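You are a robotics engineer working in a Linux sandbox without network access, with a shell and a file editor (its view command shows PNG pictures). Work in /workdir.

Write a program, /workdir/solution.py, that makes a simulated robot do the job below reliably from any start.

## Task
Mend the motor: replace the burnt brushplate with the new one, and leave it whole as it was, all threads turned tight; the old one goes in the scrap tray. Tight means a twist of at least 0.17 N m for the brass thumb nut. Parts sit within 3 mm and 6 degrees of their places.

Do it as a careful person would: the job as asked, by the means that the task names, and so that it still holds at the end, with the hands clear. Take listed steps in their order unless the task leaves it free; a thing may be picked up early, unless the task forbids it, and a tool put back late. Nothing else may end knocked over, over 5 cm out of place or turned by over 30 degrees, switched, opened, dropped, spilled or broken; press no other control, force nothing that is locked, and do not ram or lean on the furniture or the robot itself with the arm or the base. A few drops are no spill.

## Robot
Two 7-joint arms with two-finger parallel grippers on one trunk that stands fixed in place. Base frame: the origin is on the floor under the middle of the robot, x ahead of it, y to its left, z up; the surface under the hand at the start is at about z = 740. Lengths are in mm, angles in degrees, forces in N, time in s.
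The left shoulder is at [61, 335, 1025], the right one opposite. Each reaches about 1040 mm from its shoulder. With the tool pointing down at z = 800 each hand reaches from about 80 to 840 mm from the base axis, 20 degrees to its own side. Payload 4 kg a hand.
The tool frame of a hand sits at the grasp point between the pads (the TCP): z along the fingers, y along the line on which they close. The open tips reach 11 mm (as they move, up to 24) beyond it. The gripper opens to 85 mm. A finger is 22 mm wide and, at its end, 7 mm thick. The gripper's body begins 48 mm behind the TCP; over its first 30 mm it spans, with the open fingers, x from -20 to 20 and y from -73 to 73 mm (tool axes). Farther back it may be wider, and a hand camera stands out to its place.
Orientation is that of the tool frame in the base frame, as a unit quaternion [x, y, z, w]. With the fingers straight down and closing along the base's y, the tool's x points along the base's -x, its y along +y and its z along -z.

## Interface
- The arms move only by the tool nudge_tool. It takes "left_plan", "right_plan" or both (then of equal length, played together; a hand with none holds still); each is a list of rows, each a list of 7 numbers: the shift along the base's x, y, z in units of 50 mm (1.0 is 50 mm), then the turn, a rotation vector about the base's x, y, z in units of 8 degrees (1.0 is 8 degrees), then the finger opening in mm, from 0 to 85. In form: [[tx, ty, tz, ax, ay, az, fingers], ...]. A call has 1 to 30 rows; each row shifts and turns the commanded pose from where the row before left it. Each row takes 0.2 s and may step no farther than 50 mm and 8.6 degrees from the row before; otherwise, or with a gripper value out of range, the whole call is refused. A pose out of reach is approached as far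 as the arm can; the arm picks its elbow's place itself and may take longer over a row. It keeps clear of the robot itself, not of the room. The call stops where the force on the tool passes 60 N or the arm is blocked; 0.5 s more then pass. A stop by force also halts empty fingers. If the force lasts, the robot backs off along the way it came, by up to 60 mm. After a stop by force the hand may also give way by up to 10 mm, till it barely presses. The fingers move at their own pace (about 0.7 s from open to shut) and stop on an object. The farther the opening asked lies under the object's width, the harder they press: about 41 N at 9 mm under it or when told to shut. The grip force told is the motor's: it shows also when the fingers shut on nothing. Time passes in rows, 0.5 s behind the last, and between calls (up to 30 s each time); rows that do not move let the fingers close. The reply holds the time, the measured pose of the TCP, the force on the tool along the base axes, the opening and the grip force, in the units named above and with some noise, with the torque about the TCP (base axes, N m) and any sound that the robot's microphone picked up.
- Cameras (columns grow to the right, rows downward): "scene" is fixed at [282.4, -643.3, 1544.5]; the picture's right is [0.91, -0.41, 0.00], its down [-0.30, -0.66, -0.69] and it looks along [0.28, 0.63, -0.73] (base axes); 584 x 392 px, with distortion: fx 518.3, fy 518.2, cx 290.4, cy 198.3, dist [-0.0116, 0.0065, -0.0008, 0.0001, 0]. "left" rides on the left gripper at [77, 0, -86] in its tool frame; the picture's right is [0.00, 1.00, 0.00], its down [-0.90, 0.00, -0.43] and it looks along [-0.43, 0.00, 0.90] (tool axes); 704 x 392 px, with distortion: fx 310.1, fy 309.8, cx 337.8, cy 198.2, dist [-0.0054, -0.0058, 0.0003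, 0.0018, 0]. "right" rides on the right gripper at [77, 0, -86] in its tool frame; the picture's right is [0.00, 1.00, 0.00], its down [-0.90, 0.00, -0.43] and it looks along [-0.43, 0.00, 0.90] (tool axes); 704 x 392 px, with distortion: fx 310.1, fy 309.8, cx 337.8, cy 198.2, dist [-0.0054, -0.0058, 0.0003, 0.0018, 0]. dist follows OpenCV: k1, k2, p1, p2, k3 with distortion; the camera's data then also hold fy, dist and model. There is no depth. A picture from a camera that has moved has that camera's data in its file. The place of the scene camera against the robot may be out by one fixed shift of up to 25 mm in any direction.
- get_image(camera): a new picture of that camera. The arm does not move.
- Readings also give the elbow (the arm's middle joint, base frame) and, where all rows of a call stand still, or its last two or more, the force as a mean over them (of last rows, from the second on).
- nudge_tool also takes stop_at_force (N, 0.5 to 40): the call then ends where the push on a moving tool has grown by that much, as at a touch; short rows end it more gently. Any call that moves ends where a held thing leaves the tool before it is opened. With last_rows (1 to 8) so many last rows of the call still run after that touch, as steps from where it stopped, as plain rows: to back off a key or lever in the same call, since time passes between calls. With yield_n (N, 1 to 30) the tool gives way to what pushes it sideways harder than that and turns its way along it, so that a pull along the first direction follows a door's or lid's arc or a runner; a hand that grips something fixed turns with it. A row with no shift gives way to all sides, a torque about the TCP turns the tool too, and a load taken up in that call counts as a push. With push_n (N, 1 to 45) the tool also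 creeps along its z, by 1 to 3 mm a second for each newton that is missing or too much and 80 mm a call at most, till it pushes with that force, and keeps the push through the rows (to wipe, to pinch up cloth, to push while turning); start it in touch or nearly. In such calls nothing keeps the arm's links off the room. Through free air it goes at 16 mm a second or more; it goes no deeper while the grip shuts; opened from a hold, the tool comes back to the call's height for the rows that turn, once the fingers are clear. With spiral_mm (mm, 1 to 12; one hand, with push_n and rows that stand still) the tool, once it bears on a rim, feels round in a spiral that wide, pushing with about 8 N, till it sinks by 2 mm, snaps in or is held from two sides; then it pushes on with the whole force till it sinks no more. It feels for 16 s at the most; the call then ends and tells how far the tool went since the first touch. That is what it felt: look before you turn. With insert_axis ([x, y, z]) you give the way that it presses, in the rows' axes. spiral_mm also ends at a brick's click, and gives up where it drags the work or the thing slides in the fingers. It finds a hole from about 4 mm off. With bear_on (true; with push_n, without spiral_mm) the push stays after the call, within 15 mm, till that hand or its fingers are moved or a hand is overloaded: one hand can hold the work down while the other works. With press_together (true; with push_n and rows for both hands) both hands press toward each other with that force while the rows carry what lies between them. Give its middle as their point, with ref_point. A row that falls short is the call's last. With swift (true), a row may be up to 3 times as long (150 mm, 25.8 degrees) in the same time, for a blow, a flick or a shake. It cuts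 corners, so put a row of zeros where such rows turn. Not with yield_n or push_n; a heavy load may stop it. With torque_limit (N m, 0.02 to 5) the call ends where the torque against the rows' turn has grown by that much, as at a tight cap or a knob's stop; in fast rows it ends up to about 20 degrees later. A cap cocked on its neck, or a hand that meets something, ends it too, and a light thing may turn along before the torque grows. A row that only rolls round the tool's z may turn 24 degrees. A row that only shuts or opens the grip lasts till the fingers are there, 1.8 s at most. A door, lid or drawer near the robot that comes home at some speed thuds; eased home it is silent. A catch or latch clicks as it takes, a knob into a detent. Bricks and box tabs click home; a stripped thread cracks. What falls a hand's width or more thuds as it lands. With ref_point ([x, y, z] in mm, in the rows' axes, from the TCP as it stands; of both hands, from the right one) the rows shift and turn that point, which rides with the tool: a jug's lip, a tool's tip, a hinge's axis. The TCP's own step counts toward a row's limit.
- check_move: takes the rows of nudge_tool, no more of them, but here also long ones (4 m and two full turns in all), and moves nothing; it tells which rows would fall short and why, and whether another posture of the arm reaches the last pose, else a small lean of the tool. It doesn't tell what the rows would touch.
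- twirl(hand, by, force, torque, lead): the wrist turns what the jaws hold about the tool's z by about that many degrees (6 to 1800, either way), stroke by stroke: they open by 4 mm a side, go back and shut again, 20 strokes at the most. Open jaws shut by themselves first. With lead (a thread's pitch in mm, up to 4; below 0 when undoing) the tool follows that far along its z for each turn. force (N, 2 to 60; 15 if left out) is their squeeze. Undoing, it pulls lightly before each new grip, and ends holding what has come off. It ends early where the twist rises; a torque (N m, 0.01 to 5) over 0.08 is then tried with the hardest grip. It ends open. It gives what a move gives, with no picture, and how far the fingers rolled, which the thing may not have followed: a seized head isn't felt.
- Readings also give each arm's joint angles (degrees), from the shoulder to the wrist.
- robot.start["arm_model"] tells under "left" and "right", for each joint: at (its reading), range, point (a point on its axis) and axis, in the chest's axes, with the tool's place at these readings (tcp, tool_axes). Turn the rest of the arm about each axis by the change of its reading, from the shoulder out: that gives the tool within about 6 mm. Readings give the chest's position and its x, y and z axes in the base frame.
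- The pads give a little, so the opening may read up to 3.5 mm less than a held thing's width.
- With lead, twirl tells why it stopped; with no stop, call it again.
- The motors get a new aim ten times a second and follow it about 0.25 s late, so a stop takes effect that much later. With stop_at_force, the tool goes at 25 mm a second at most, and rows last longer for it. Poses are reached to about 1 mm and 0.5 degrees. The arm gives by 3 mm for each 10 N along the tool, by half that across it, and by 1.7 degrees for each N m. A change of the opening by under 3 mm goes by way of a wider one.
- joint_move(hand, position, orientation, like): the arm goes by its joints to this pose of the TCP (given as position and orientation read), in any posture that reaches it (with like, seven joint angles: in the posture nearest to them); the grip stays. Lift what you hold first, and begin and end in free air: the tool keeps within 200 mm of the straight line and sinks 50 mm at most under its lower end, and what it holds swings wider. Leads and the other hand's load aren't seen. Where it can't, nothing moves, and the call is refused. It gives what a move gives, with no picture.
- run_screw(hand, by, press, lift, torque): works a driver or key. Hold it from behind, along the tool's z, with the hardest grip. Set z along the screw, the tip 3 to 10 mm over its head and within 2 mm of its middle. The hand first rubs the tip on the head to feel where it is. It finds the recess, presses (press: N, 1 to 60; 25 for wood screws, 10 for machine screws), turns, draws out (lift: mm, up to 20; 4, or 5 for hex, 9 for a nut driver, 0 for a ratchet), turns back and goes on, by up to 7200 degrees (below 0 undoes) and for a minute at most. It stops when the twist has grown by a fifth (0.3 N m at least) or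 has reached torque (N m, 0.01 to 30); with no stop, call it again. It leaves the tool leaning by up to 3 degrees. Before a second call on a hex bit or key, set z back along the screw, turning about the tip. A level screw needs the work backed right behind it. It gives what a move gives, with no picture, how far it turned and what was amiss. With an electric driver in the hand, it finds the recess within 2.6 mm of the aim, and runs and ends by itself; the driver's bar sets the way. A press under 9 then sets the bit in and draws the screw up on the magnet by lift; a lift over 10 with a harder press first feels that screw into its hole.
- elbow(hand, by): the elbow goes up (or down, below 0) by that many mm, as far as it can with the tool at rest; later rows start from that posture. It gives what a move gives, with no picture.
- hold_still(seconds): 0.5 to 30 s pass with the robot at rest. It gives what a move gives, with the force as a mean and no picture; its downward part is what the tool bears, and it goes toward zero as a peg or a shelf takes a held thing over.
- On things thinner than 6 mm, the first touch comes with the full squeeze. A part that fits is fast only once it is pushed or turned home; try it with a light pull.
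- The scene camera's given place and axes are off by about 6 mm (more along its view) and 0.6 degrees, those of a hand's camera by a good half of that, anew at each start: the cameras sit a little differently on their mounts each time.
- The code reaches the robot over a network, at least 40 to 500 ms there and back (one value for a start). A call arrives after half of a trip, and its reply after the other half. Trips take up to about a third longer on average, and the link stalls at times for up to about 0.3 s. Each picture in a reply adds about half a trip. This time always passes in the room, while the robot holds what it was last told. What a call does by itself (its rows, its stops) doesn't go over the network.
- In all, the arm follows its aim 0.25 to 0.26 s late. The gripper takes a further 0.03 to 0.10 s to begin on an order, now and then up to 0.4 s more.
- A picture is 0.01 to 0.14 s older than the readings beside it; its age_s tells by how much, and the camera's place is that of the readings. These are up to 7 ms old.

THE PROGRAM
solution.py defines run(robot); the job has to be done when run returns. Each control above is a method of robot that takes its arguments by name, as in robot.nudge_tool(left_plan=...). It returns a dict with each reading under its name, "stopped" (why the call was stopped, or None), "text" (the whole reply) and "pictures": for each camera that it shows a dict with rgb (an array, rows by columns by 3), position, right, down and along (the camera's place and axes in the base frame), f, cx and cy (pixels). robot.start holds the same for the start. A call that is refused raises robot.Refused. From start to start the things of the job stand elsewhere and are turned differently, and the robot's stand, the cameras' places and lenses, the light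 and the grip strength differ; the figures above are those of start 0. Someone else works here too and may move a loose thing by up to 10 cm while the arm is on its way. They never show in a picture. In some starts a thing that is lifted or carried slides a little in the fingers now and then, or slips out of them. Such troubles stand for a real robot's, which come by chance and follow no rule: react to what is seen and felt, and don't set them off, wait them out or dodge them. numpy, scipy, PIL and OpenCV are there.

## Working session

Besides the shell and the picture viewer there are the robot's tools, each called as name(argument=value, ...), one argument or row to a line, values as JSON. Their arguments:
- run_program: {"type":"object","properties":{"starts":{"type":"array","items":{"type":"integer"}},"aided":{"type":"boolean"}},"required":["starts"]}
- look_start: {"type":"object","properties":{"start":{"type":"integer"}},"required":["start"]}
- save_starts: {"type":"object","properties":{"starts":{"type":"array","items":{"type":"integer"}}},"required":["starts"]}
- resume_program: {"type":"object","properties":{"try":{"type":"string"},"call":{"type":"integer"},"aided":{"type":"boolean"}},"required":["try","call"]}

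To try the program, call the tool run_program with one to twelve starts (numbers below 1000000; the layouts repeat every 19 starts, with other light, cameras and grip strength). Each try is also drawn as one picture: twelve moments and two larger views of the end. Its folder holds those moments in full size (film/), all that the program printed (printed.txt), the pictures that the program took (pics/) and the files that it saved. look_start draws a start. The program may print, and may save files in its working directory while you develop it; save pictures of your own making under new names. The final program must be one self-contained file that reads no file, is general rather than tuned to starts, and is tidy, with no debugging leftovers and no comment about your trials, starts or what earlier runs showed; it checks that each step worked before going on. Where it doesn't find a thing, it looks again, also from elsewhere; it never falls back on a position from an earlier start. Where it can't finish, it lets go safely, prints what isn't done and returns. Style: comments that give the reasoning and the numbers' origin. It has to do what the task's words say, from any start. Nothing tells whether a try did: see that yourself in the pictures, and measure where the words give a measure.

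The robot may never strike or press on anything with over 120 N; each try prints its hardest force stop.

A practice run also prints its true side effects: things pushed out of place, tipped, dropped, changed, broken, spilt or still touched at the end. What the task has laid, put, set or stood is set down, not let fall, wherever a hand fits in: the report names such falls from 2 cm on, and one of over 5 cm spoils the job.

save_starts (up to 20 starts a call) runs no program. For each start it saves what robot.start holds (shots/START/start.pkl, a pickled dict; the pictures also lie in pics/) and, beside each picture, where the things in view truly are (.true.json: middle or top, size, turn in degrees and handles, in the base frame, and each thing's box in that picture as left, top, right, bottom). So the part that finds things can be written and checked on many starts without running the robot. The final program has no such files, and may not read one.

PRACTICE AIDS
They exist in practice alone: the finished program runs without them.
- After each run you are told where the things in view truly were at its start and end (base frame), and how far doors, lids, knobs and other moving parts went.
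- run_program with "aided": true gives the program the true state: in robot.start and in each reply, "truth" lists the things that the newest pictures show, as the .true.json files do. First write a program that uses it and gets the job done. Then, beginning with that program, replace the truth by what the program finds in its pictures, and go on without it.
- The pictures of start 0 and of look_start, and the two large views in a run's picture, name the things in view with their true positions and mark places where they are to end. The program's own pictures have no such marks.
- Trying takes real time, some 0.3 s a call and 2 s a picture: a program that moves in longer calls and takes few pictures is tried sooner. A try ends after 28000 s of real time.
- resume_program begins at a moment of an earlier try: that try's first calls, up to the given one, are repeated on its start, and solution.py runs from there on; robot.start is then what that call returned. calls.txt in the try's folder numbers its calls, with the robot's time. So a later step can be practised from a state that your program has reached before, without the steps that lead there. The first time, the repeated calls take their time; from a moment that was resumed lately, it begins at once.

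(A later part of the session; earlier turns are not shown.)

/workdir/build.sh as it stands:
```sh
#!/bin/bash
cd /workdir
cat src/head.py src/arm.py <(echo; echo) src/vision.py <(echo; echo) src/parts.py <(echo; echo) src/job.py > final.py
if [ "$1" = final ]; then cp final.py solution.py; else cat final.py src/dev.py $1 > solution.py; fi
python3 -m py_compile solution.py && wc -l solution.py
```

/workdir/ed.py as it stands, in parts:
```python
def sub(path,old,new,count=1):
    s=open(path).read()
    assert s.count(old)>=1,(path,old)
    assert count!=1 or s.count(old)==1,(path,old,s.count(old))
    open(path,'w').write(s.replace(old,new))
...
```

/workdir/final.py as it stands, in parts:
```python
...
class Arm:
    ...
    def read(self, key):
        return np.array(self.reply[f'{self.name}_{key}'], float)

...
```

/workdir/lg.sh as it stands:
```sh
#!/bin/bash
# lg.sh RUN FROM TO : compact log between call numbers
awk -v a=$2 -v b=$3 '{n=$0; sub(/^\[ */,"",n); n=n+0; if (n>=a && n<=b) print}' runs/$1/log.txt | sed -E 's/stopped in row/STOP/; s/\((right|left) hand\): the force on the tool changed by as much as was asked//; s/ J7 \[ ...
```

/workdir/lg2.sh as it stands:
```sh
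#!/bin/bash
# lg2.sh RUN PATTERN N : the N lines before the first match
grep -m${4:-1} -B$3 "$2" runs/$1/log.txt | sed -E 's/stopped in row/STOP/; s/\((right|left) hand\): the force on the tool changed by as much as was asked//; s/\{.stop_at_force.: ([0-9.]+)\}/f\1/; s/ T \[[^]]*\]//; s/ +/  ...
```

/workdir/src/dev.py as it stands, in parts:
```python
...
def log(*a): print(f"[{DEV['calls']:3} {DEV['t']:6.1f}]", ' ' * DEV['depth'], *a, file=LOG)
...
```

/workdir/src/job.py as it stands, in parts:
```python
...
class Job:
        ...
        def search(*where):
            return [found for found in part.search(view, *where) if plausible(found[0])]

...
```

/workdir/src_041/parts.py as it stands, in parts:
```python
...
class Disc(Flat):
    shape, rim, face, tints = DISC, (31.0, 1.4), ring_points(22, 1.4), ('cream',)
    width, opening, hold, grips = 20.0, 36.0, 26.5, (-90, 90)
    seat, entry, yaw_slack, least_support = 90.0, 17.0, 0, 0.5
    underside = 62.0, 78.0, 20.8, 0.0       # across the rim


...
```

run_program(
  starts=[175,176,177,178,179,180,181,182,183,184,185,186],
)

```text
start 175: the program ran to its end; ended at 981 s after 410 calls; force stops 0; side effects: none; picture: runs/046_start175/film.png
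truly, at the start (base frame, mm): new brushplate middle [607.0, 261.0, 747.0], turned 163.0 degrees; motor end cover middle [635.0, 100.0, 831.0], turned -90.0 degrees; brass thumb nut middle [635.0, 138.0, 850.0], turned -90.0 degrees; brass thumb nut middle [635.0, 62.0, 850.0], turned -90.0 degrees; scrap tray top [719.0, -152.0, 744.0], turned -111.0 degrees; scrap tray middle [719.0, -152.0, 752.0], turned -111.0 degrees
truly, at the end (base frame, mm): motor end cover middle [635.0, 100.0, 831.0], turned -91.0 degrees; brass thumb nut middle [635.0, 138.0, 850.0], turned -160.0 degrees; brass thumb nut middle [635.0, 62.0, 850.0], turned -109.0 degrees; burnt brushplate middle [722.0, -153.0, 751.0], turned -135.0 degrees; scrap tray top [719.0, -152.0, 744.0], turned -111.0 degrees
calls 410 pictures 41 time 981.4

start 176: the program ran to its end; ended at 817 s after 361 calls; force stops 0; side effects: none; picture: runs/046_start176/film.png
truly, at the start (base frame, mm): new brushplate middle [534.0, 171.0, 747.0], turned -150.0 degrees; motor end cover middle [635.0, -50.0, 831.0], turned -90.0 degrees; brass thumb nut middle [635.0, -12.0, 850.0], turned -90.0 degrees; brass thumb nut middle [635.0, -88.0, 850.0], turned -90.0 degrees; scrap tray top [649.0, -314.0, 744.0], turned -55.0 degrees; scrap tray middle [649.0, -314.0, 752.0], turned -55.0 degrees; white loom lead middle [624.0, -526.0, 744.0]
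truly, at the end (base frame, mm): new brushplate middle [635.0, -50.0, 822.0], turned -91.0 degrees; motor end cover middle [635.0, -49.0, 831.0], turned -90.0 degrees; brass thumb nut middle [635.0, -12.0, 850.0], turned -88.0 degrees; brass thumb nut middle [635.0, -88.0, 850.0], turned -95.0 degrees; burnt brushplate middle [651.0, -316.0, 751.0], turned -60.0 degrees; scrap tray top [649.0, -314.0, 744.0], turned -55.0 degrees
calls 361 pictures 34 time 816.6

start 177: the program ran to its end; ended at 881 s after 387 calls; force stops 0; side effects: none; picture: runs/046_start177/film.png
truly, at the start (base frame, mm): new brushplate middle [527.0, 149.0, 747.0], turned -72.0 degrees; motor end cover middle [585.0, 0.0, 831.0], turned -90.0 degrees; brass thumb nut middle [585.0, 38.0, 850.0], turned -90.0 degrees; brass thumb nut middle [585.0, -38.0, 850.0], turned -90.0 degrees; scrap tray top [551.0, -255.0, 744.0], turned -94.0 degrees; scrap tray middle [551.0, -255.0, 752.0], turned -94.0 degrees; white loom lead middle [573.0, -476.0, 744.0]; white loom plug middle [719.0, -410.0, 748.0], turned -90.0 degrees; red loom lead middle [620.0, -512.0, 744.0]
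truly, at the end (base frame, mm): new brushplate middle [585.0, 0.0, 822.0], turned -90.0 degrees; motor end cover middle [585.0, 1.0, 831.0], turned -90.0 degrees; brass thumb nut middle [585.0, 38.0, 850.0], turned -86.0 degrees; brass thumb nut middle [585.0, -38.0, 850.0], turned -92.0 degrees; burnt brushplate middle [554.0, -257.0, 751.0], turned -46.0 degrees; scrap tray top [551.0, -255.0, 744.0], turned -94.0 degrees; white loom lead middle [573.0, -476.0, 744.0]
fit the insulating disc: right arm stopped in row 9 (right hand): the held thing left the tool
calls 387 pictures 42 time 881.4

start 178: the program ran to its end; ended at 1011 s after 394 calls; force stops 0; side effects: none; picture: runs/046_start178/film.png
truly, at the start (base frame, mm): new brushplate middle [683.0, 158.0, 747.0], turned -41.0 degrees; motor end cover middle [585.0, -50.0, 831.0], turned -90.0 degrees; brass thumb nut middle [585.0, -12.0, 850.0], turned -90.0 degrees; brass thumb nut middle [585.0, -88.0, 850.0], turned -90.0 degrees; scrap tray top [517.0, -299.0, 744.0], turned -91.0 degrees; scrap tray middle [517.0, -299.0, 752.0], turned -91.0 degrees; white loom lead middle [574.0, -526.0, 744.0]; white loom plug middle [719.0, -460.0, 748.0], turned -90.0 degrees
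truly, at the end (base frame, mm): new brushplate middle [585.0, -51.0, 822.0], turned -90.0 degrees; insulating disc middle [584.0, -49.0, 835.0], turned -91.0 degrees; motor end cover middle [585.0, -50.0, 831.0], turned -90.0 degrees; brass thumb nut middle [585.0, -12.0, 850.0], turned -86.0 degrees; brass thumb nut middle [585.0, -88.0, 850.0], turned -94.0 degrees; burnt brushplate middle [520.0, -301.0, 751.0], turned -60.0 degrees; scrap tray top [517.0, -299.0, 744.0], turned -91.0 degrees; white loom lead middle [574.0, -526.0, 744.0]; scrap tray middle [517.0, -299.0, 752.0], turned -91.0 degrees
calls 394 pictures 40 time 1011.0

start 179: the program ran to its end; ended at 925 s after 364 calls; force stops 0; side effects: none; picture: runs/046_start179/film.png
truly, at the start (base frame, mm): new brushplate middle [537.0, 55.0, 747.0], turned 58.0 degrees; motor end cover middle [685.0, -50.0, 831.0], turned -90.0 degrees; brass thumb nut middle [685.0, -12.0, 850.0], turned -90.0 degrees; brass thumb nut middle [685.0, -88.0, 850.0], turned -90.0 degrees; scrap tray top [664.0, -315.0, 744.0], turned -106.0 degrees; scrap tray middle [664.0, -315.0, 752.0], turned -106.0 degrees
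truly, at the end (base frame, mm): new brushplate middle [685.0, -50.0, 822.0], turned -91.0 degrees; motor end cover middle [685.0, -50.0, 831.0], turned -91.0 degrees; brass thumb nut middle [685.0, -12.0, 850.0], turned -93.0 degrees; brass thumb nut middle [685.0, -88.0, 850.0], turned -95.0 degrees; burnt brushplate middle [666.0, -317.0, 751.0], turned -60.0 degrees; scrap tray top [664.0, -315.0, 744.0], turned -106.0 degrees
calls 364 pictures 34 time 924.8

start 180: the program ran to its end; ended at 1106 s after 503 calls; force stops 0; side effects: none; picture: runs/046_start180/film.png
truly, at the start (base frame, mm): new brushplate middle [692.0, 136.0, 747.0], turned 91.0 degrees; motor end cover middle [635.0, 0.0, 831.0], turned -90.0 degrees; brass thumb nut middle [635.0, 38.0, 850.0], turned -90.0 degrees; brass thumb nut middle [635.0, -38.0, 850.0], turned -90.0 degrees; scrap tray top [638.0, -199.0, 744.0], turned -104.0 degrees; scrap tray middle [638.0, -199.0, 752.0], turned -104.0 degrees
truly, at the end (base frame, mm): motor end cover middle [636.0, 0.0, 831.0], turned -90.0 degrees; brass thumb nut middle [635.0, 38.0, 850.0], turned -113.0 degrees; brass thumb nut middle [635.0, -38.0, 850.0], turned 36.0 degrees; burnt brushplate middle [640.0, -200.0, 751.0], turned -135.0 degrees; scrap tray top [638.0, -199.0, 744.0], turned -104.0 degrees
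take off the insulating disc: left arm stopped in row 1 (left hand): the held thing left the tool
fit the cover: left arm stopped in row 5 (left hand): the held thing left the tool
screw on the right nut: the right nut has slipped out of the fingers
calls 503 pictures 56 time 1105.7

start 181: the program ran to its end; ended at 839 s after 377 calls; force stops 0; side effects: none; picture: runs/046_start181/film.png
truly, at the start (base frame, mm): new brushplate middle [616.0, 258.0, 747.0], turned 59.0 degrees; motor end cover middle [535.0, 100.0, 831.0], turned -90.0 degrees; brass thumb nut middle [535.0, 138.0, 850.0], turned -90.0 degrees; brass thumb nut middle [535.0, 62.0, 850.0], turned -90.0 degrees; scrap tray top [589.0, -69.0, 744.0], turned -86.0 degrees; scrap tray middle [589.0, -69.0, 752.0], turned -86.0 degrees; white loom lead middle [523.0, -376.0, 744.0]; white loom plug middle [669.0, -310.0, 748.0], turned -90.0 degrees
truly, at the end (base frame, mm): motor end cover middle [536.0, 100.0, 831.0], turned -90.0 degrees; brass thumb nut middle [535.0, 138.0, 850.0], turned -166.0 degrees; brass thumb nut middle [535.0, 62.0, 850.0], turned -115.0 degrees; burnt brushplate middle [592.0, -72.0, 751.0], turned -135.0 degrees; scrap tray top [589.0, -69.0, 744.0], turned -86.0 degrees; white loom lead middle [523.0, -376.0, 744.0]; blue loom lead middle [564.0, -454.0, 744.0]; red loom lead middle [570.0, -412.0, 744.0]; blue loom plug middle [604.0, -532.0, 748.0], turned 180.0 degrees
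calls 377 pictures 37 time 838.6

start 182: the program ran to its end; ended at 880 s after 404 calls; force stops 0; side effects: none; picture: runs/046_start182/film.png
truly, at the start (base frame, mm): new brushplate middle [509.0, 250.0, 747.0], turned 97.0 degrees; motor end cover middle [535.0, 0.0, 831.0], turned -90.0 degrees; brass thumb nut middle [535.0, 38.0, 850.0], turned -90.0 degrees; brass thumb nut middle [535.0, -38.0, 850.0], turned -90.0 degrees; scrap tray top [617.0, -192.0, 744.0], turned -83.0 degrees; scrap tray middle [617.0, -192.0, 752.0], turned -83.0 degrees; white loom plug middle [669.0, -410.0, 748.0], turned -90.0 degrees; white loom lead middle [523.0, -476.0, 744.0]; red loom lead middle [570.0, -512.0, 744.0]; motor leaflet middle [830.0, -62.0, 873.0], turned -92.0 degrees
truly, at the end (base frame, mm): motor end cover middle [535.0, 0.0, 831.0], turned -91.0 degrees; brass thumb nut middle [535.0, 38.0, 850.0], turned -117.0 degrees; brass thumb nut middle [535.0, -38.0, 850.0], turned -93.0 degrees; burnt brushplate middle [619.0, -192.0, 751.0], turned -135.0 degrees; scrap tray top [617.0, -192.0, 744.0], turned -83.0 degrees; white loom lead middle [523.0, -476.0, 744.0]; blue loom lead middle [564.0, -554.0, 744.0]; red loom lead middle [570.0, -512.0, 744.0]
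calls 404 pictures 42 time 879.9

start 183: the program ran to its end; ended at 801 s after 361 calls; force stops 0; side effects: none; picture: runs/046_start183/film.png
truly, at the start (base frame, mm): new brushplate middle [541.0, 184.0, 747.0], turned -58.0 degrees; motor end cover middle [585.0, -50.0, 831.0], turned -90.0 degrees; brass thumb nut middle [585.0, -12.0, 850.0], turned -90.0 degrees; brass thumb nut middle [585.0, -88.0, 850.0], turned -90.0 degrees; scrap tray top [499.0, -209.0, 744.0], turned -98.0 degrees; scrap tray middle [499.0, -209.0, 752.0], turned -98.0 degrees; white loom lead middle [574.0, -526.0, 744.0]
truly, at the end (base frame, mm): new brushplate middle [585.0, -50.0, 822.0], turned -90.0 degrees; motor end cover middle [585.0, -49.0, 831.0], turned -91.0 degrees; brass thumb nut middle [585.0, -12.0, 850.0], turned -79.0 degrees; brass thumb nut middle [585.0, -88.0, 850.0], turned -91.0 degrees; burnt brushplate middle [501.0, -212.0, 751.0], turned -45.0 degrees; scrap tray top [499.0, -209.0, 744.0], turned -98.0 degrees; white loom lead middle [574.0, -526.0, 744.0]
calls 361 pictures 35 time 800.8

start 184: the program ran to its end; ended at 795 s after 361 calls; force stops 0; side effects: none; picture: runs/046_start184/film.png
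truly, at the start (base frame, mm): new brushplate middle [425.0, 51.0, 747.0], turned -16.0 degrees; motor end cover middle [585.0, 0.0, 831.0], turned -90.0 degrees; brass thumb nut middle [585.0, 38.0, 850.0], turned -90.0 degrees; brass thumb nut middle [585.0, -38.0, 850.0], turned -90.0 degrees; scrap tray top [635.0, -210.0, 744.0], turned -67.0 degrees; scrap tray middle [635.0, -210.0, 752.0], turned -67.0 degrees; white loom lead middle [574.0, -476.0, 744.0]; white loom plug middle [719.0, -410.0, 748.0], turned -90.0 degrees; red loom lead middle [620.0, -511.0, 744.0]
truly, at the end (base frame, mm): new brushplate middle [586.0, 1.0, 822.0], turned -90.0 degrees; motor end cover middle [586.0, 1.0, 831.0], turned -91.0 degrees; brass thumb nut middle [585.0, 38.0, 850.0], turned -84.0 degrees; brass thumb nut middle [585.0, -38.0, 850.0], turned -88.0 degrees; burnt brushplate middle [636.0, -211.0, 751.0], turned -46.0 degrees; scrap tray top [635.0, -210.0, 744.0], turned -67.0 degrees; white loom lead middle [574.0, -476.0, 744.0]
calls 361 pictures 35 time 794.7

start 185: the program ran to its end; ended at 856 s after 394 calls; force stops 0; side effects: none; picture: runs/046_start185/film.png
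truly, at the start (base frame, mm): new brushplate middle [441.0, 114.0, 747.0], turned 163.0 degrees; motor end cover middle [535.0, -50.0, 831.0], turned -90.0 degrees; brass thumb nut middle [535.0, -12.0, 850.0], turned -90.0 degrees; brass thumb nut middle [535.0, -88.0, 850.0], turned -90.0 degrees; scrap tray top [608.0, -300.0, 744.0], turned -86.0 degrees; scrap tray middle [608.0, -300.0, 752.0], turned -86.0 degrees; white loom lead middle [524.0, -526.0, 744.0]; motor leaflet middle [757.0, 49.0, 873.0], turned -89.0 degrees; white loom plug middle [669.0, -460.0, 748.0], turned -90.0 degrees; red loom lead middle [570.0, -561.0, 744.0]; blue loom lead middle [565.0, -604.0, 744.0]
truly, at the end (base frame, mm): new brushplate middle [536.0, -51.0, 822.0], turned -90.0 degrees; motor end cover middle [535.0, -50.0, 831.0], turned -90.0 degrees; brass thumb nut middle [535.0, -12.0, 850.0], turned -89.0 degrees; brass thumb nut middle [535.0, -88.0, 850.0], turned -94.0 degrees; burnt brushplate middle [610.0, -303.0, 751.0], turned -60.0 degrees; scrap tray top [608.0, -300.0, 744.0], turned -86.0 degrees; white loom lead middle [524.0, -526.0, 744.0]; red loom lead middle [570.0, -561.0, 744.0]; blue loom lead middle [565.0, -604.0, 744.0]
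put the burnt brushplate in the scrap tray: right arm stopped in row 9 (right hand): the held thing left the tool
fit the insulating disc: the insulating disc is not seen where it should be
calls 394 pictures 43 time 856.4

start 186: the program ran to its end; ended at 848 s after 364 calls; force stops 0; side effects: none; picture: runs/046_start186/film.png
truly, at the start (base frame, mm): new brushplate middle [425.0, 198.0, 747.0], turned 116.0 degrees; motor end cover middle [535.0, 50.0, 831.0], turned -90.0 degrees; brass thumb nut middle [535.0, 88.0, 850.0], turned -90.0 degrees; brass thumb nut middle [535.0, 12.0, 850.0], turned -90.0 degrees; scrap tray top [683.0, -179.0, 744.0], turned -84.0 degrees; motor leaflet middle [745.0, 138.0, 873.0], turned -94.0 degrees; scrap tray middle [683.0, -179.0, 752.0], turned -84.0 degrees; white loom plug middle [669.0, -360.0, 748.0], turned -90.0 degrees; white loom lead middle [524.0, -426.0, 744.0]; red loom lead middle [570.0, -461.0, 744.0]; blue loom lead middle [565.0, -504.0, 744.0]
truly, at the end (base frame, mm): new brushplate middle [535.0, 51.0, 822.0], turned -91.0 degrees; motor end cover middle [535.0, 50.0, 831.0], turned -91.0 degrees; brass thumb nut middle [535.0, 88.0, 850.0], turned -77.0 degrees; brass thumb nut middle [535.0, 12.0, 850.0], turned -81.0 degrees; burnt brushplate middle [687.0, -177.0, 751.0], turned -39.0 degrees; scrap tray top [683.0, -179.0, 744.0], turned -84.0 degrees; white loom lead middle [524.0, -426.0, 744.0]; blue loom lead middle [565.0, -504.0, 744.0]; red loom lead middle [570.0, -461.0, 744.0]; blue loom plug middle [604.0, -582.0, 748.0], turned -180.0 degrees
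calls 364 pictures 36 time 848.0
```

```bash
cd /workdir && cp -r src src_046 && awk 'length>120{print FILENAME": "FNR}' final.py; python3 -m pyflakes final.py 2>&1 | head; python3 - <<'EOF'
import ast,re,collections
s=open('/workdir/final.py').read(); t=ast.parse(s)
names=collections.Counter(re.findall(r'[A-Za-z_][A-Za-z_0-9]*',s))
defs=[n.name for n in ast.walk(t) if isinstance(n,(ast.FunctionDef,ast.ClassDef))]
used=collections.Counter()
for n in ast.walk(t):
    if isinstance(n,ast.Name) and isinstance(n.ctx,ast.Load): used[n.id]+=1
    if isinstance(n,ast.Attribute) and isinstance(n.ctx,ast.Load): used[n.attr]+=1
print('unused defs',[d for d in defs if not used[d] and not d.startswith('__')])
st=set()
for n in ast.walk(t):
    if isinstance(n,ast.Name) and isinstance(n.ctx,ast.Store): st.add(n.id)
    if isinstance(n,ast.Attribute) and isinstance(n.ctx,ast.Store): st.add(n.attr)
print('unused stores',[d for d in st if not used[d]])
for f in ast.walk(t):
    if isinstance(f,ast.FunctionDef):
        loads={n.id for n in ast.walk(f) if isinstance(n,ast.Name) and isinstance(n.ctx,ast.Load)}
        stores={n.id for n in ast.walk(f) if isinstance(n,ast.Name) and isinstance(n.ctx,ast.Store)}|{a.arg for a in f.args.args}
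        u=stores-loads-{'_','self'}
        if u: print(f.name,u)
print([k for k in re.findall(r"'([a-z ]+)': \(\(",s) if s.count(f"'{k}'")<2])
print(len(s.split('\n')),len(s))
EOF
grep -n -i "start\b\|trial\|earlier\|debug\|TODO\|truth\|pickle\|open(" final.py
```

```text
python3.13: No module named pyflakes
unused defs []
unused stores ['_']
guesses {'view'}
[]
1837 96598
101:        self.reply = robot.start
105:        self.model, self.stuck = robot.start['arm_model'][name], False
867:        self.views = [arm.view(robot.start['pictures'][arm.name]) for arm in self.arms]
868:        self.scene = View(robot.start['pictures']['scene'])
1331:            view.fit(part.shape, Pose(at_height(start.origin, guess.origin[2]), guess.turn),
1332:                     [2, 2, 0, 0, 0, part.yaw_slack / 2]) for start in (guess, pose))
```

run_program(
  starts=[187,188,189,190,191,192,193,194,195,196,197,198],
)

```text
start 187: the program ran to its end; ended at 845 s after 354 calls; force stops 0; side effects: none; picture: runs/047_start187/film.png
truly, at the start (base frame, mm): new brushplate middle [541.0, 167.0, 747.0], turned -116.0 degrees; motor end cover middle [685.0, -50.0, 831.0], turned -90.0 degrees; brass thumb nut middle [685.0, -12.0, 850.0], turned -90.0 degrees; brass thumb nut middle [685.0, -88.0, 850.0], turned -90.0 degrees; scrap tray top [658.0, -313.0, 744.0], turned -107.0 degrees; scrap tray middle [658.0, -313.0, 752.0], turned -107.0 degrees; white loom lead middle [674.0, -526.0, 744.0]
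truly, at the end (base frame, mm): new brushplate middle [685.0, -49.0, 822.0], turned -91.0 degrees; motor end cover middle [685.0, -50.0, 831.0], turned -91.0 degrees; brass thumb nut middle [685.0, -12.0, 850.0], turned -90.0 degrees; brass thumb nut middle [685.0, -88.0, 850.0], turned -98.0 degrees; burnt brushplate middle [660.0, -317.0, 751.0], turned -60.0 degrees; scrap tray top [658.0, -313.0, 744.0], turned -107.0 degrees
calls 354 pictures 34 time 844.9

start 188: the program ran to its end; ended at 1019 s after 413 calls; force stops 0; side effects: none; picture: runs/047_start188/film.png
truly, at the start (base frame, mm): new brushplate middle [658.0, 203.0, 747.0], turned -120.0 degrees; motor end cover middle [585.0, 0.0, 831.0], turned -90.0 degrees; brass thumb nut middle [585.0, 38.0, 850.0], turned -90.0 degrees; brass thumb nut middle [585.0, -38.0, 850.0], turned -90.0 degrees; scrap tray top [551.0, -255.0, 744.0], turned -55.0 degrees; scrap tray middle [551.0, -255.0, 752.0], turned -55.0 degrees; white loom lead middle [574.0, -476.0, 744.0]; white loom plug middle [719.0, -410.0, 748.0], turned -90.0 degrees; red loom lead middle [620.0, -511.0, 744.0]; blue loom lead middle [615.0, -554.0, 744.0]
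truly, at the end (base frame, mm): motor end cover middle [585.0, 1.0, 831.0], turned -90.0 degrees; brass thumb nut middle [585.0, 38.0, 850.0], turned -113.0 degrees; brass thumb nut middle [585.0, -38.0, 850.0], turned -92.0 degrees; burnt brushplate middle [552.0, -258.0, 751.0], turned -135.0 degrees; scrap tray top [551.0, -255.0, 744.0], turned -55.0 degrees; white loom lead middle [574.0, -476.0, 744.0]
calls 413 pictures 41 time 1018.6

start 189: the program ran to its end; ended at 900 s after 396 calls; force stops 0; side effects: none; picture: runs/047_start189/film.png
truly, at the start (base frame, mm): new brushplate middle [563.0, 96.0, 747.0], turned 73.0 degrees; motor end cover middle [585.0, -50.0, 831.0], turned -90.0 degrees; brass thumb nut middle [585.0, -12.0, 850.0], turned -90.0 degrees; brass thumb nut middle [585.0, -88.0, 850.0], turned -90.0 degrees; scrap tray top [620.0, -313.0, 744.0], turned -91.0 degrees; scrap tray middle [620.0, -313.0, 752.0], turned -91.0 degrees; white loom lead middle [574.0, -526.0, 744.0]; motor leaflet middle [811.0, 46.0, 873.0], turned -84.0 degrees
truly, at the end (base frame, mm): new brushplate middle [585.0, -50.0, 822.0], turned -90.0 degrees; motor end cover middle [586.0, -50.0, 831.0], turned -90.0 degrees; brass thumb nut middle [585.0, -12.0, 850.0], turned -88.0 degrees; brass thumb nut middle [585.0, -88.0, 850.0], turned -96.0 degrees; burnt brushplate middle [621.0, -314.0, 751.0], turned -60.0 degrees; scrap tray top [620.0, -313.0, 744.0], turned -91.0 degrees; white loom lead middle [574.0, -526.0, 744.0]
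put the burnt brushplate in the scrap tray: right arm stopped in row 9 (right hand): the held thing left the tool
calls 396 pictures 42 time 899.8

start 190: the program ran to its end; ended at 824 s after 363 calls; force stops 0; side effects: none; picture: runs/047_start190/film.png
truly, at the start (base frame, mm): new brushplate middle [519.0, 130.0, 747.0], turned -38.0 degrees; motor end cover middle [635.0, -50.0, 831.0], turned -90.0 degrees; brass thumb nut middle [635.0, -12.0, 850.0], turned -90.0 degrees; brass thumb nut middle [635.0, -88.0, 850.0], turned -90.0 degrees; scrap tray top [656.0, -320.0, 744.0], turned -116.0 degrees; scrap tray middle [656.0, -320.0, 752.0], turned -116.0 degrees
truly, at the end (base frame, mm): new brushplate middle [635.0, -51.0, 822.0], turned -91.0 degrees; motor end cover middle [636.0, -50.0, 831.0], turned -90.0 degrees; brass thumb nut middle [635.0, -12.0, 850.0], turned -93.0 degrees; brass thumb nut middle [635.0, -88.0, 850.0], turned -99.0 degrees; burnt brushplate middle [657.0, -322.0, 751.0], turned -60.0 degrees; scrap tray top [656.0, -320.0, 744.0], turned -116.0 degrees
screw on the right nut: the right nut is not seen where it should be
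calls 363 pictures 38 time 824.2

start 191: the program ran to its end; ended at 817 s after 354 calls; force stops 0; side effects: none; picture: runs/047_start191/film.png
truly, at the start (base frame, mm): new brushplate middle [534.0, 190.0, 747.0], turned -143.0 degrees; motor end cover middle [585.0, 0.0, 831.0], turned -90.0 degrees; brass thumb nut middle [585.0, 38.0, 850.0], turned -90.0 degrees; brass thumb nut middle [585.0, -38.0, 850.0], turned -90.0 degrees; scrap tray top [563.0, -226.0, 744.0], turned -90.0 degrees; scrap tray middle [563.0, -226.0, 752.0], turned -90.0 degrees
truly, at the end (base frame, mm): new brushplate middle [585.0, 1.0, 822.0], turned -91.0 degrees; motor end cover middle [585.0, 0.0, 831.0], turned -91.0 degrees; brass thumb nut middle [585.0, 38.0, 850.0], turned -84.0 degrees; brass thumb nut middle [585.0, -38.0, 850.0], turned -90.0 degrees; burnt brushplate middle [566.0, -226.0, 751.0], turned -45.0 degrees; scrap tray top [563.0, -226.0, 744.0], turned -90.0 degrees; white loom lead middle [574.0, -476.0, 744.0]
calls 354 pictures 34 time 816.5

start 192: the program ran to its end; ended at 1093 s after 419 calls; force stops 0; side effects: none; picture: runs/047_start192/film.png
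truly, at the start (base frame, mm): new brushplate middle [591.0, 251.0, 747.0], turned 69.0 degrees; motor end cover middle [635.0, 50.0, 831.0], turned -90.0 degrees; brass thumb nut middle [635.0, 88.0, 850.0], turned -90.0 degrees; brass thumb nut middle [635.0, 12.0, 850.0], turned -90.0 degrees; scrap tray top [624.0, -188.0, 744.0], turned -89.0 degrees; scrap tray middle [624.0, -188.0, 752.0], turned -89.0 degrees
truly, at the end (base frame, mm): motor end cover middle [636.0, 50.0, 831.0], turned -90.0 degrees; brass thumb nut middle [635.0, 88.0, 850.0], turned -170.0 degrees; brass thumb nut middle [635.0, 12.0, 850.0], turned -116.0 degrees; burnt brushplate middle [626.0, -190.0, 751.0], turned -135.0 degrees; scrap tray top [624.0, -188.0, 744.0], turned -89.0 degrees
fit the new brushplate: left arm stopped in row 6 (left hand): the held thing left the tool
calls 419 pictures 45 time 1093.0

start 193: the program ran to its end; ended at 892 s after 396 calls; force stops 0; side effects: none; picture: runs/047_start193/film.png
truly, at the start (base frame, mm): new brushplate middle [430.0, 82.0, 747.0], turned -2.0 degrees; motor end cover middle [585.0, -50.0, 831.0], turned -90.0 degrees; brass thumb nut middle [585.0, -12.0, 850.0], turned -90.0 degrees; brass thumb nut middle [585.0, -88.0, 850.0], turned -90.0 degrees; scrap tray top [513.0, -309.0, 744.0], turned -74.0 degrees; scrap tray middle [513.0, -309.0, 752.0], turned -74.0 degrees
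truly, at the end (base frame, mm): new brushplate middle [586.0, -50.0, 822.0], turned -90.0 degrees; motor end cover middle [585.0, -49.0, 831.0], turned -91.0 degrees; brass thumb nut middle [585.0, -12.0, 850.0], turned -94.0 degrees; brass thumb nut middle [585.0, -88.0, 850.0], turned -98.0 degrees; burnt brushplate middle [514.0, -311.0, 751.0], turned -60.0 degrees; scrap tray top [513.0, -309.0, 744.0], turned -74.0 degrees; white loom lead middle [574.0, -526.0, 744.0]; scrap tray middle [513.0, -309.0, 752.0], turned -74.0 degrees
fit the new brushplate: the new brushplate stops short of its seat
calls 396 pictures 38 time 891.5

start 194: the program ran to its end; ended at 940 s after 401 calls; force stops 0; side effects: none; picture: runs/047_start194/film.png
truly, at the start (base frame, mm): new brushplate middle [607.0, 261.0, 747.0], turned 163.0 degrees; motor end cover middle [635.0, 100.0, 831.0], turned -90.0 degrees; brass thumb nut middle [635.0, 138.0, 850.0], turned -90.0 degrees; brass thumb nut middle [635.0, 62.0, 850.0], turned -90.0 degrees; scrap tray top [719.0, -152.0, 744.0], turned -111.0 degrees; scrap tray middle [719.0, -152.0, 752.0], turned -111.0 degrees
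truly, at the end (base frame, mm): motor end cover middle [635.0, 99.0, 831.0], turned -91.0 degrees; brass thumb nut middle [635.0, 138.0, 850.0], turned -99.0 degrees; brass thumb nut middle [635.0, 62.0, 850.0], turned -105.0 degrees; burnt brushplate middle [716.0, -153.0, 751.0], turned -134.0 degrees; scrap tray top [719.0, -152.0, 744.0], turned -111.0 degrees
calls 401 pictures 42 time 939.8

start 195: the program ran to its end; ended at 909 s after 371 calls; force stops 0; side effects: none; picture: runs/047_start195/film.png
truly, at the start (base frame, mm): new brushplate middle [534.0, 171.0, 747.0], turned -150.0 degrees; motor end cover middle [635.0, -50.0, 831.0], turned -90.0 degrees; brass thumb nut middle [635.0, -12.0, 850.0], turned -90.0 degrees; brass thumb nut middle [635.0, -88.0, 850.0], turned -90.0 degrees; scrap tray top [649.0, -314.0, 744.0], turned -55.0 degrees; scrap tray middle [649.0, -314.0, 752.0], turned -55.0 degrees
truly, at the end (base frame, mm): new brushplate middle [636.0, -50.0, 822.0], turned -90.0 degrees; motor end cover middle [635.0, -49.0, 831.0], turned -91.0 degrees; brass thumb nut middle [635.0, -12.0, 850.0], turned -89.0 degrees; brass thumb nut middle [635.0, -88.0, 850.0], turned -96.0 degrees; burnt brushplate middle [649.0, -317.0, 751.0], turned -60.0 degrees; scrap tray top [649.0, -314.0, 744.0], turned -55.0 degrees
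screw on the right nut: the right nut is not seen where it should be
calls 371 pictures 38 time 908.5

start 196: the program ran to its end; ended at 793 s after 358 calls; force stops 0; side effects: none; picture: runs/047_start196/film.png
truly, at the start (base frame, mm): new brushplate middle [527.0, 149.0, 747.0], turned -72.0 degrees; motor end cover middle [585.0, 0.0, 831.0], turned -90.0 degrees; brass thumb nut middle [585.0, 38.0, 850.0], turned -90.0 degrees; brass thumb nut middle [585.0, -38.0, 850.0], turned -90.0 degrees; scrap tray top [551.0, -255.0, 744.0], turned -94.0 degrees; scrap tray middle [551.0, -255.0, 752.0], turned -94.0 degrees; motor leaflet middle [829.0, 64.0, 873.0], turned -89.0 degrees; white loom lead middle [574.0, -476.0, 744.0]; white loom plug middle [719.0, -410.0, 748.0], turned -90.0 degrees; red loom lead middle [620.0, -511.0, 744.0]
truly, at the end (base frame, mm): new brushplate middle [585.0, 0.0, 822.0], turned -91.0 degrees; motor end cover middle [585.0, 0.0, 831.0], turned -91.0 degrees; brass thumb nut middle [585.0, 38.0, 850.0], turned -88.0 degrees; brass thumb nut middle [585.0, -38.0, 850.0], turned -88.0 degrees; burnt brushplate middle [555.0, -258.0, 751.0], turned -45.0 degrees; scrap tray top [551.0, -255.0, 744.0], turned -94.0 degrees; white loom lead middle [574.0, -476.0, 744.0]
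calls 358 pictures 34 time 793.3

start 197: the program ran to its end; ended at 868 s after 391 calls; force stops 0; side effects: none; picture: runs/047_start197/film.png
truly, at the start (base frame, mm): new brushplate middle [683.0, 158.0, 747.0], turned -41.0 degrees; motor end cover middle [585.0, -50.0, 831.0], turned -90.0 degrees; brass thumb nut middle [585.0, -12.0, 850.0], turned -90.0 degrees; brass thumb nut middle [585.0, -88.0, 850.0], turned -90.0 degrees; scrap tray top [517.0, -299.0, 744.0], turned -91.0 degrees; scrap tray middle [517.0, -299.0, 752.0], turned -91.0 degrees; white loom lead middle [574.0, -526.0, 744.0]; white loom plug middle [719.0, -460.0, 748.0], turned -90.0 degrees
truly, at the end (base frame, mm): new brushplate middle [586.0, -50.0, 822.0], turned -90.0 degrees; insulating disc middle [586.0, -50.0, 835.0], turned -100.0 degrees; motor end cover middle [586.0, -50.0, 831.0], turned -90.0 degrees; brass thumb nut middle [585.0, -12.0, 850.0], turned -88.0 degrees; brass thumb nut middle [585.0, -88.0, 850.0], turned -94.0 degrees; burnt brushplate middle [520.0, -299.0, 751.0], turned -60.0 degrees; scrap tray top [517.0, -299.0, 744.0], turned -91.0 degrees; white loom lead middle [574.0, -526.0, 744.0]; scrap tray middle [517.0, -299.0, 752.0], turned -91.0 degrees
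calls 391 pictures 40 time 868.2

start 198: the program ran to its end; ended at 851 s after 366 calls; force stops 0; side effects: none; picture: runs/047_start198/film.png
truly, at the start (base frame, mm): new brushplate middle [537.0, 55.0, 747.0], turned 58.0 degrees; motor end cover middle [685.0, -50.0, 831.0], turned -90.0 degrees; brass thumb nut middle [685.0, -12.0, 850.0], turned -90.0 degrees; brass thumb nut middle [685.0, -88.0, 850.0], turned -90.0 degrees; scrap tray top [664.0, -315.0, 744.0], turned -106.0 degrees; scrap tray middle [664.0, -315.0, 752.0], turned -106.0 degrees
truly, at the end (base frame, mm): new brushplate middle [685.0, -50.0, 822.0], turned -91.0 degrees; motor end cover middle [684.0, -50.0, 831.0], turned -90.0 degrees; brass thumb nut middle [685.0, -12.0, 850.0], turned -95.0 degrees; brass thumb nut middle [685.0, -88.0, 850.0], turned -100.0 degrees; burnt brushplate middle [667.0, -319.0, 751.0], turned -60.0 degrees; scrap tray top [664.0, -315.0, 744.0], turned -106.0 degrees
calls 366 pictures 36 time 850.8
```

```bash
cd /workdir && cat > t65.py <<'EOF'
import glob,re,sys
for f in sorted(glob.glob(f'runs/{sys.argv[1]}_start*/log.txt')):
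    out=[];on=False;cur=[]
    for l in open(f):
        if '> lift insulating' in l: on=True;cur=[last]
        r=re.search(r'gap ([\d.]+)',l)
        if r:
            last=float(r.group(1))
            if on: cur.append(last)
        if on and ('> release' in l or 'TROUBLE' in l): on=False; out.append(f'{cur[0]}>{cur[-1]}')
        r=re.search(r'< confirm insulating disc: err.* yaw (\S+) tilt',l)
        if r: out.append('y'+r.group(1))
    print(f.split('/')[1][9:],*out,end=' | ')
EOF
python3 t65.py '04[2-7]'; echo; ./lg2.sh 047_start193 "stops short" 22 | cut -c1-170
```

```text
130 20.0>20.0 20.1>20.1 | 140 19.9>19.9 20.0>19.4 | 141 20.2>20.2 19.9>19.9 | 142 20.0>20.0 20.0>20.0 | 143 20.0>20.0 20.1>20.1 | 144 20.1>20.1 20.1>20.1 | 145 20.2>20.2 20.1>20.1 | 146 19.9>19.9 20.0>20.0 | 147 19.9>19.9 20.2>20.2 | 148 19.9>19.7 19.7>19.7 | 149 20.2>20.2 19.8>19.8 | 150 19.8>19.8 19.8>19.8 | 124 y-0.2 20.0>0.2 y148.0 20.2>20.2 y147.7 y147.7 19.9>20.0 y137.8 | 140 y0.3 20.1>20.1 y1.2 y1.2 20.0>20.0 y1.3 | 143 y-0.2 20.0>20.0 y-4.5 y-4.5 20.2>20.2 y-4.2 | 144 y0.2 19.9>19.9 y0.8 y0.8 19.6>19.6 y1.2 | 151 19.9>19.9 19.9>19.9 | 152 20.2>20.2 20.3>20.3 | 153 20.2>20.2 20.1>20.1 | 154 19.9>19.9 19.8>19.8 | 155 19.8>19.8 19.9>19.9 | 156 20.3>20.3 20.1>20.1 | 157 20.0>20.0 20.0>20.0 | 158 20.2>20.2 19.9>19.9 | 159 20.0>20.0 20.0>20.0 | 160 20.2>20.2 20.2>20.2 | 161 19.8>19.8 19.9>19.9 | 162 19.9>19.9 20.0>20.0 | 163 19.8>19.8 20.2>20.2 | 164 20.1>20.1 19.8>19.8 | 165 19.9>19.9 20.0>20.0 | 166 20.2>20.2 19.9>19.9 | 167 19.9>19.9 19.7>19.7 | 168 19.8>19.8 20.1>20.1 | 169 19.9>19.9 20.0>20.0 | 170 19.9>19.9 20.0>20.0 | 171 19.8>19.8 19.9>19.9 | 172 19.8>19.8 19.9>19.9 | 173 20.0>20.0 19.9>19.6 | 174 20.0>20.0 19.9>19.9 | 175 19.8>19.8 20.3>19.2 | 176 19.9>19.9 19.8>19.8 | 177 19.9>19.9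 19.9>0.0 19.5>19.2 | 178 20.0>20.0 19.9>19.9 | 179 20.0>20.0 19.8>19.8 | 180 19.9>0.0 19.5>19.5 19.8>18.9 | 181 20.1>20.1 20.0>20.0 | 182 19.9>19.9 20.0>20.0 | 183 20.0>20.0 20.1>20.1 | 184 20.1>20.1 19.7>19.7 | 185 20.1>20.1 20.1>20.1 | 186 19.9>19.9 19.8>19.8 | 187 20.0>19.5 19.6>19.6 | 188 20.0>20.0 20.1>20.1 | 189 19.9>19.9 19.9>19.9 | 190 20.0>20.0 20.2>20.2 | 191 20.0>20.0 19.9>19.9 | 192 19.9>19.9 19.9>19.9 | 193 20.0>20.0 19.8>19.8 | 194 20.0>20.0 19.9>19.9 | 195 20.0>20.0 20.1>20.1 | 196 19.9>19.9 19.9>19.9 | 197 19.9>19.9 20.2>19.3 | 198 20.3>20.3 20.0>20.0 | 
[174 380.9] > lift new brushplate
[175 382.4] nudge r 4 f20.0 [429.3 82. 775.4] d [-0.6 -0. 0.3] [-47.5 0.1 0. ] F [0.1, 0.2, -1.2] gap 68.2 43.9 J7 [82. 36. 54. 59.]
[176 384.3] nudge r 6 [430.3 82.4 909.5] d [ 0.6 0.4 -0.4] [-47.5 0.1 0. ] F [0.2, 0.8, -0.3] gap 68.2 43.5 J7 [74. 29. 70. 64.]
[176 384.3] > thread new brushplate
[177 387.4] nudge r 12 [584.6 -50.7 909.8] d [-0.5 -0.9 -0.1] [-136. 0. 0.1] F [-0.4, 0.2, -1.1] gap 68.2 43.3 J7 [64. 13. 72. 8.]
[177 387.4] > measure_hold new brushplate
[178 387.4] picture measure_hold
[178 387.4] < measure_hold held [-0.5 -0.1 21.7] [-135.4 0. -0.1] new brushplate: est [584.2 -51.1 888.1] -0.5 0.1 truth []
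[179 389.4] nudge r 5 [585.2 -49.8 873.5] d [-0.3 -0.4 -1.1] [-136. 0.1 -0. ] F [-0.5, 0.2, -0.7] gap 68.2 44.2 J7 [66. 14. 67. 7.]
[180 391.7] nudge r 8 f4.0 [585.7 -50.1 863.1] d [ 0.2 -0.7 -0.5] [-136. -0. 0.] F [0.5, 0.2, -0.6] gap 68.2 43.5 J7 [67. 14. 66. 7.]
[181 395.5] nudge r 15 f7.0 [586. -49.5 840. ] d [0.4 0.2 5.9] [-136. 0. 0.1] F [-0.8, -0.4, 1.3] gap 68.2 43.7 J7 [68. 15. 63. 6.] STOP 15 
[182 396.8] nudge r 3 [586. -49.5 839.9] d [ 0.2 0.1 -0.1] [-136. 0. 0.1] F [-0.8, 0.1, 0.2] gap 68.2 43.5 J7 [68. 15. 63. 6.]
[183 397.9] nudge r 2 [585.7 -49.8 839.9] d [ 0.1 -0.2 -0.6] [-136.3 0.1 0.1] F [0.6, 0.7, -0.1] gap 68.2 43.5 J7 [68. 15. 63. 6.]
[184 399.7] nudge r 4 f9.0 [585.7 -49.7 839.9] d [ 0.1 -0.1 5.8] [-136.3 0. 0.1] F [-0.2, 0.1, 0.3] gap 68.2 43.1 J7 [69. 15. 63. 6.] STOP 4 
[185 401.0] nudge r 3 [585.7 -49.7 840. ] d [ 0.1 -0. 0.1] [-136.3 0. 0.1] F [-0.5, 0.3, 0.7] gap 68.2 43.7 J7 [69. 15. 63. 6.]
[186 402.1] nudge r 2 [585.7 -49.8 840.4] d [ 0.2 -0.2 0. ] [-136.3 0.1 0.1] F [0.3, -0.3, -0.9] gap 68.2 43.4 J7 [68. 15. 63. 6.]
[187 403.6] nudge r 4 f12.0 [585.7 -49.3 839.9] d [0.2 0.3 5.8] [-136.2 -0.1 0.1] F [-1.7, -0.9, 6.8] gap 68.2 43.7 J7 [69. 15. 63. 6.]
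[188 404.9] nudge r 3 [586.1 -49. 840. ] d [0.6 0.6 5.9] [-136.2 -0.1 -0.1] F [-1.3, 0.4, 7.5] gap 68.2 43.9 J7 [69. 15. 62. 6.]
[189 406.0] nudge r 2 [586. -48.8 840.1] d [0.7 0.7 5.5] [-136.2 -0.2 0.1] F [1.1, 0.3, 5.6] gap 68.2 43.6 J7 [69. 15. 62. 6.]
[190 406.9] nudge r 1 f15.0 [586.1 -48.6 840. ] d [0.8 0.9 5.9] [-136.2 -0.1 -0.1] F [-3.2, 1.6, 8.0] gap 68.2 43.3 J7 [69. 15. 62. 6.]
[191 408.2] nudge r 3 [585.7 -48.2 839.7] d [0.4 1.3 5.6] [-136.2 -0.2 0.1] F [-1.3, 0.3, 8.2] gap 68.2 43.9 J7 [69. 15. 62. 6.]
[192 409.3] nudge r 2 [585.6 -48.1 839.7] d [0.5 1.3 5.1] [-136.3 -0.3 0.1] F [-1.5, 0.2, 8.0] gap 68.2 43.3 J7 [69. 15. 62. 6.]
[192 409.3] TROUBLE the new brushplate stops short of its seat
```

```bash
cd /workdir && ./lg.sh 047_start193 192 235 | grep -v "nudge\|picture\|> " | cut -c1-170; ./lg.sh 047_start193 195 200 | cut -c1-170; grep -n "measure_hold held.*new\|TROUBLE" runs/040_start121/log.txt | cut -c1-150
```

```text
[192 409.3] TROUBLE the new brushplate stops short of its seat
[197 418.9] < measure_hold held [-0.7 0. 24.7] [-134.8 -0.2 0.1] new brushplate: est [335.6 31.2 883.6] 133.7 0.2 truth []
[205 429.6] < confirm new brushplate: est [334.6 29.5 739.9] 133.4 0.0 truth []
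[208 433.4] < confirm new brushplate: est [334.5 29.6 739.9] 133.4 0.0 truth []
[219 451.4] < measure_hold held [ 0.3 -0. 25.3] [-134.9 1.1 -1. ] new brushplate: est [585.8 -51.6 883.5] -1.2 1.7 truth []
[227 464.7] < confirm new brushplate: est [585.1 -49.8 814.9] -0.2 0.0 truth []
[231 472.1] < confirm insulating disc: est [525.8 169.9 739.9] 90.2 0.0 truth []
[195 414.4] nudge r 3 [584.2 -49.8 908.5] d [-0.9 -0.4 -1.4] [-136.4 0.1 0.1] F [0.1, -0.5, -0.7] gap 68.2 44.3
[195 414.4] > set_down new brushplate
[196 418.9] nudge r 18 [334.9 31.2 908.3] d [-0.2 1. -1.6] [-1.1 -0. 0.1] F [-0.5, -0.7, -0.4] gap 68.2 43.2
[196 418.9] > measure_hold new brushplate
[197 418.9] picture measure_hold
[197 418.9] < measure_hold held [-0.7 0. 24.7] [-134.8 -0.2 0.1] new brushplate: est [335.6 31.2 883.6] 133.7 0.2 truth []
[198 420.9] nudge r 5 [333. 29.5 810.5] d [-1.5 -0.7 -0.1] [-1.1 -0. 0.1] F [-0.3, -0.2, -0.8] gap 68.2 43.6
[199 423.4] nudge r 9 f4.0 [333.8 30.6 767.3] d [-0.7 0.4 -1.3] [-1.1 -0. 0.1] F [0.8, 0.7, 0.1] gap 68.2 43.6
[200 425.2] nudge r 12 f2.5 [333.6 29.5 764.8] d [-0.9 -0.7 8.2] [-1.1 -0.1 0.1] F [-0.4, 0.1, -0.3] gap 68.2 43.6 STOP 6 
[200 425.2] > release new brushplate
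282:[190  416.9]    < measure_hold held [-0.2  0.3 23.2] [-44.8   0.    0.3] new brushplate: est [394.9 140.7 886.7] 49.2 0.2 truth []
324:[218  462.7]    < measure_hold held [ 0.1  0.2 21.4] [-45.3   0.2   0. ] new brushplate: est [583.9 -49.8 889. ] 0.9 0.1 truth []
339:[232  485.1]    TROUBLE the new brushplate stops short of its seat
349:[237  492.8]    < measure_hold held [ 0.2  0.1 25.4] [-45.4   0.2   0.7] new brushplate: est [392.  159.4 885.8] 45.6 0.8 truth []
390:[263  528.9]    < measure_hold held [ 0.3  0.1 21.2] [-45.2  -0.    0.2] new brushplate: est [584.4 -51.5 888.1] 0.8 0.3 truth []
```

```bash
cd /workdir && python3 - <<'EOF'
from ed import *
sub('src/parts.py', """    width, opening, hold, grips = 20.0, 36.0, 26.5, (-90, 90)
""", """    # Held by the hub where that is narrowest, so that it does not roll between the pads.
    width, opening, hold, grips = 19.5, 36.0, 26.5, (-75, 105)
""")
EOF
./build.sh
```

```text
1929 solution.py
```

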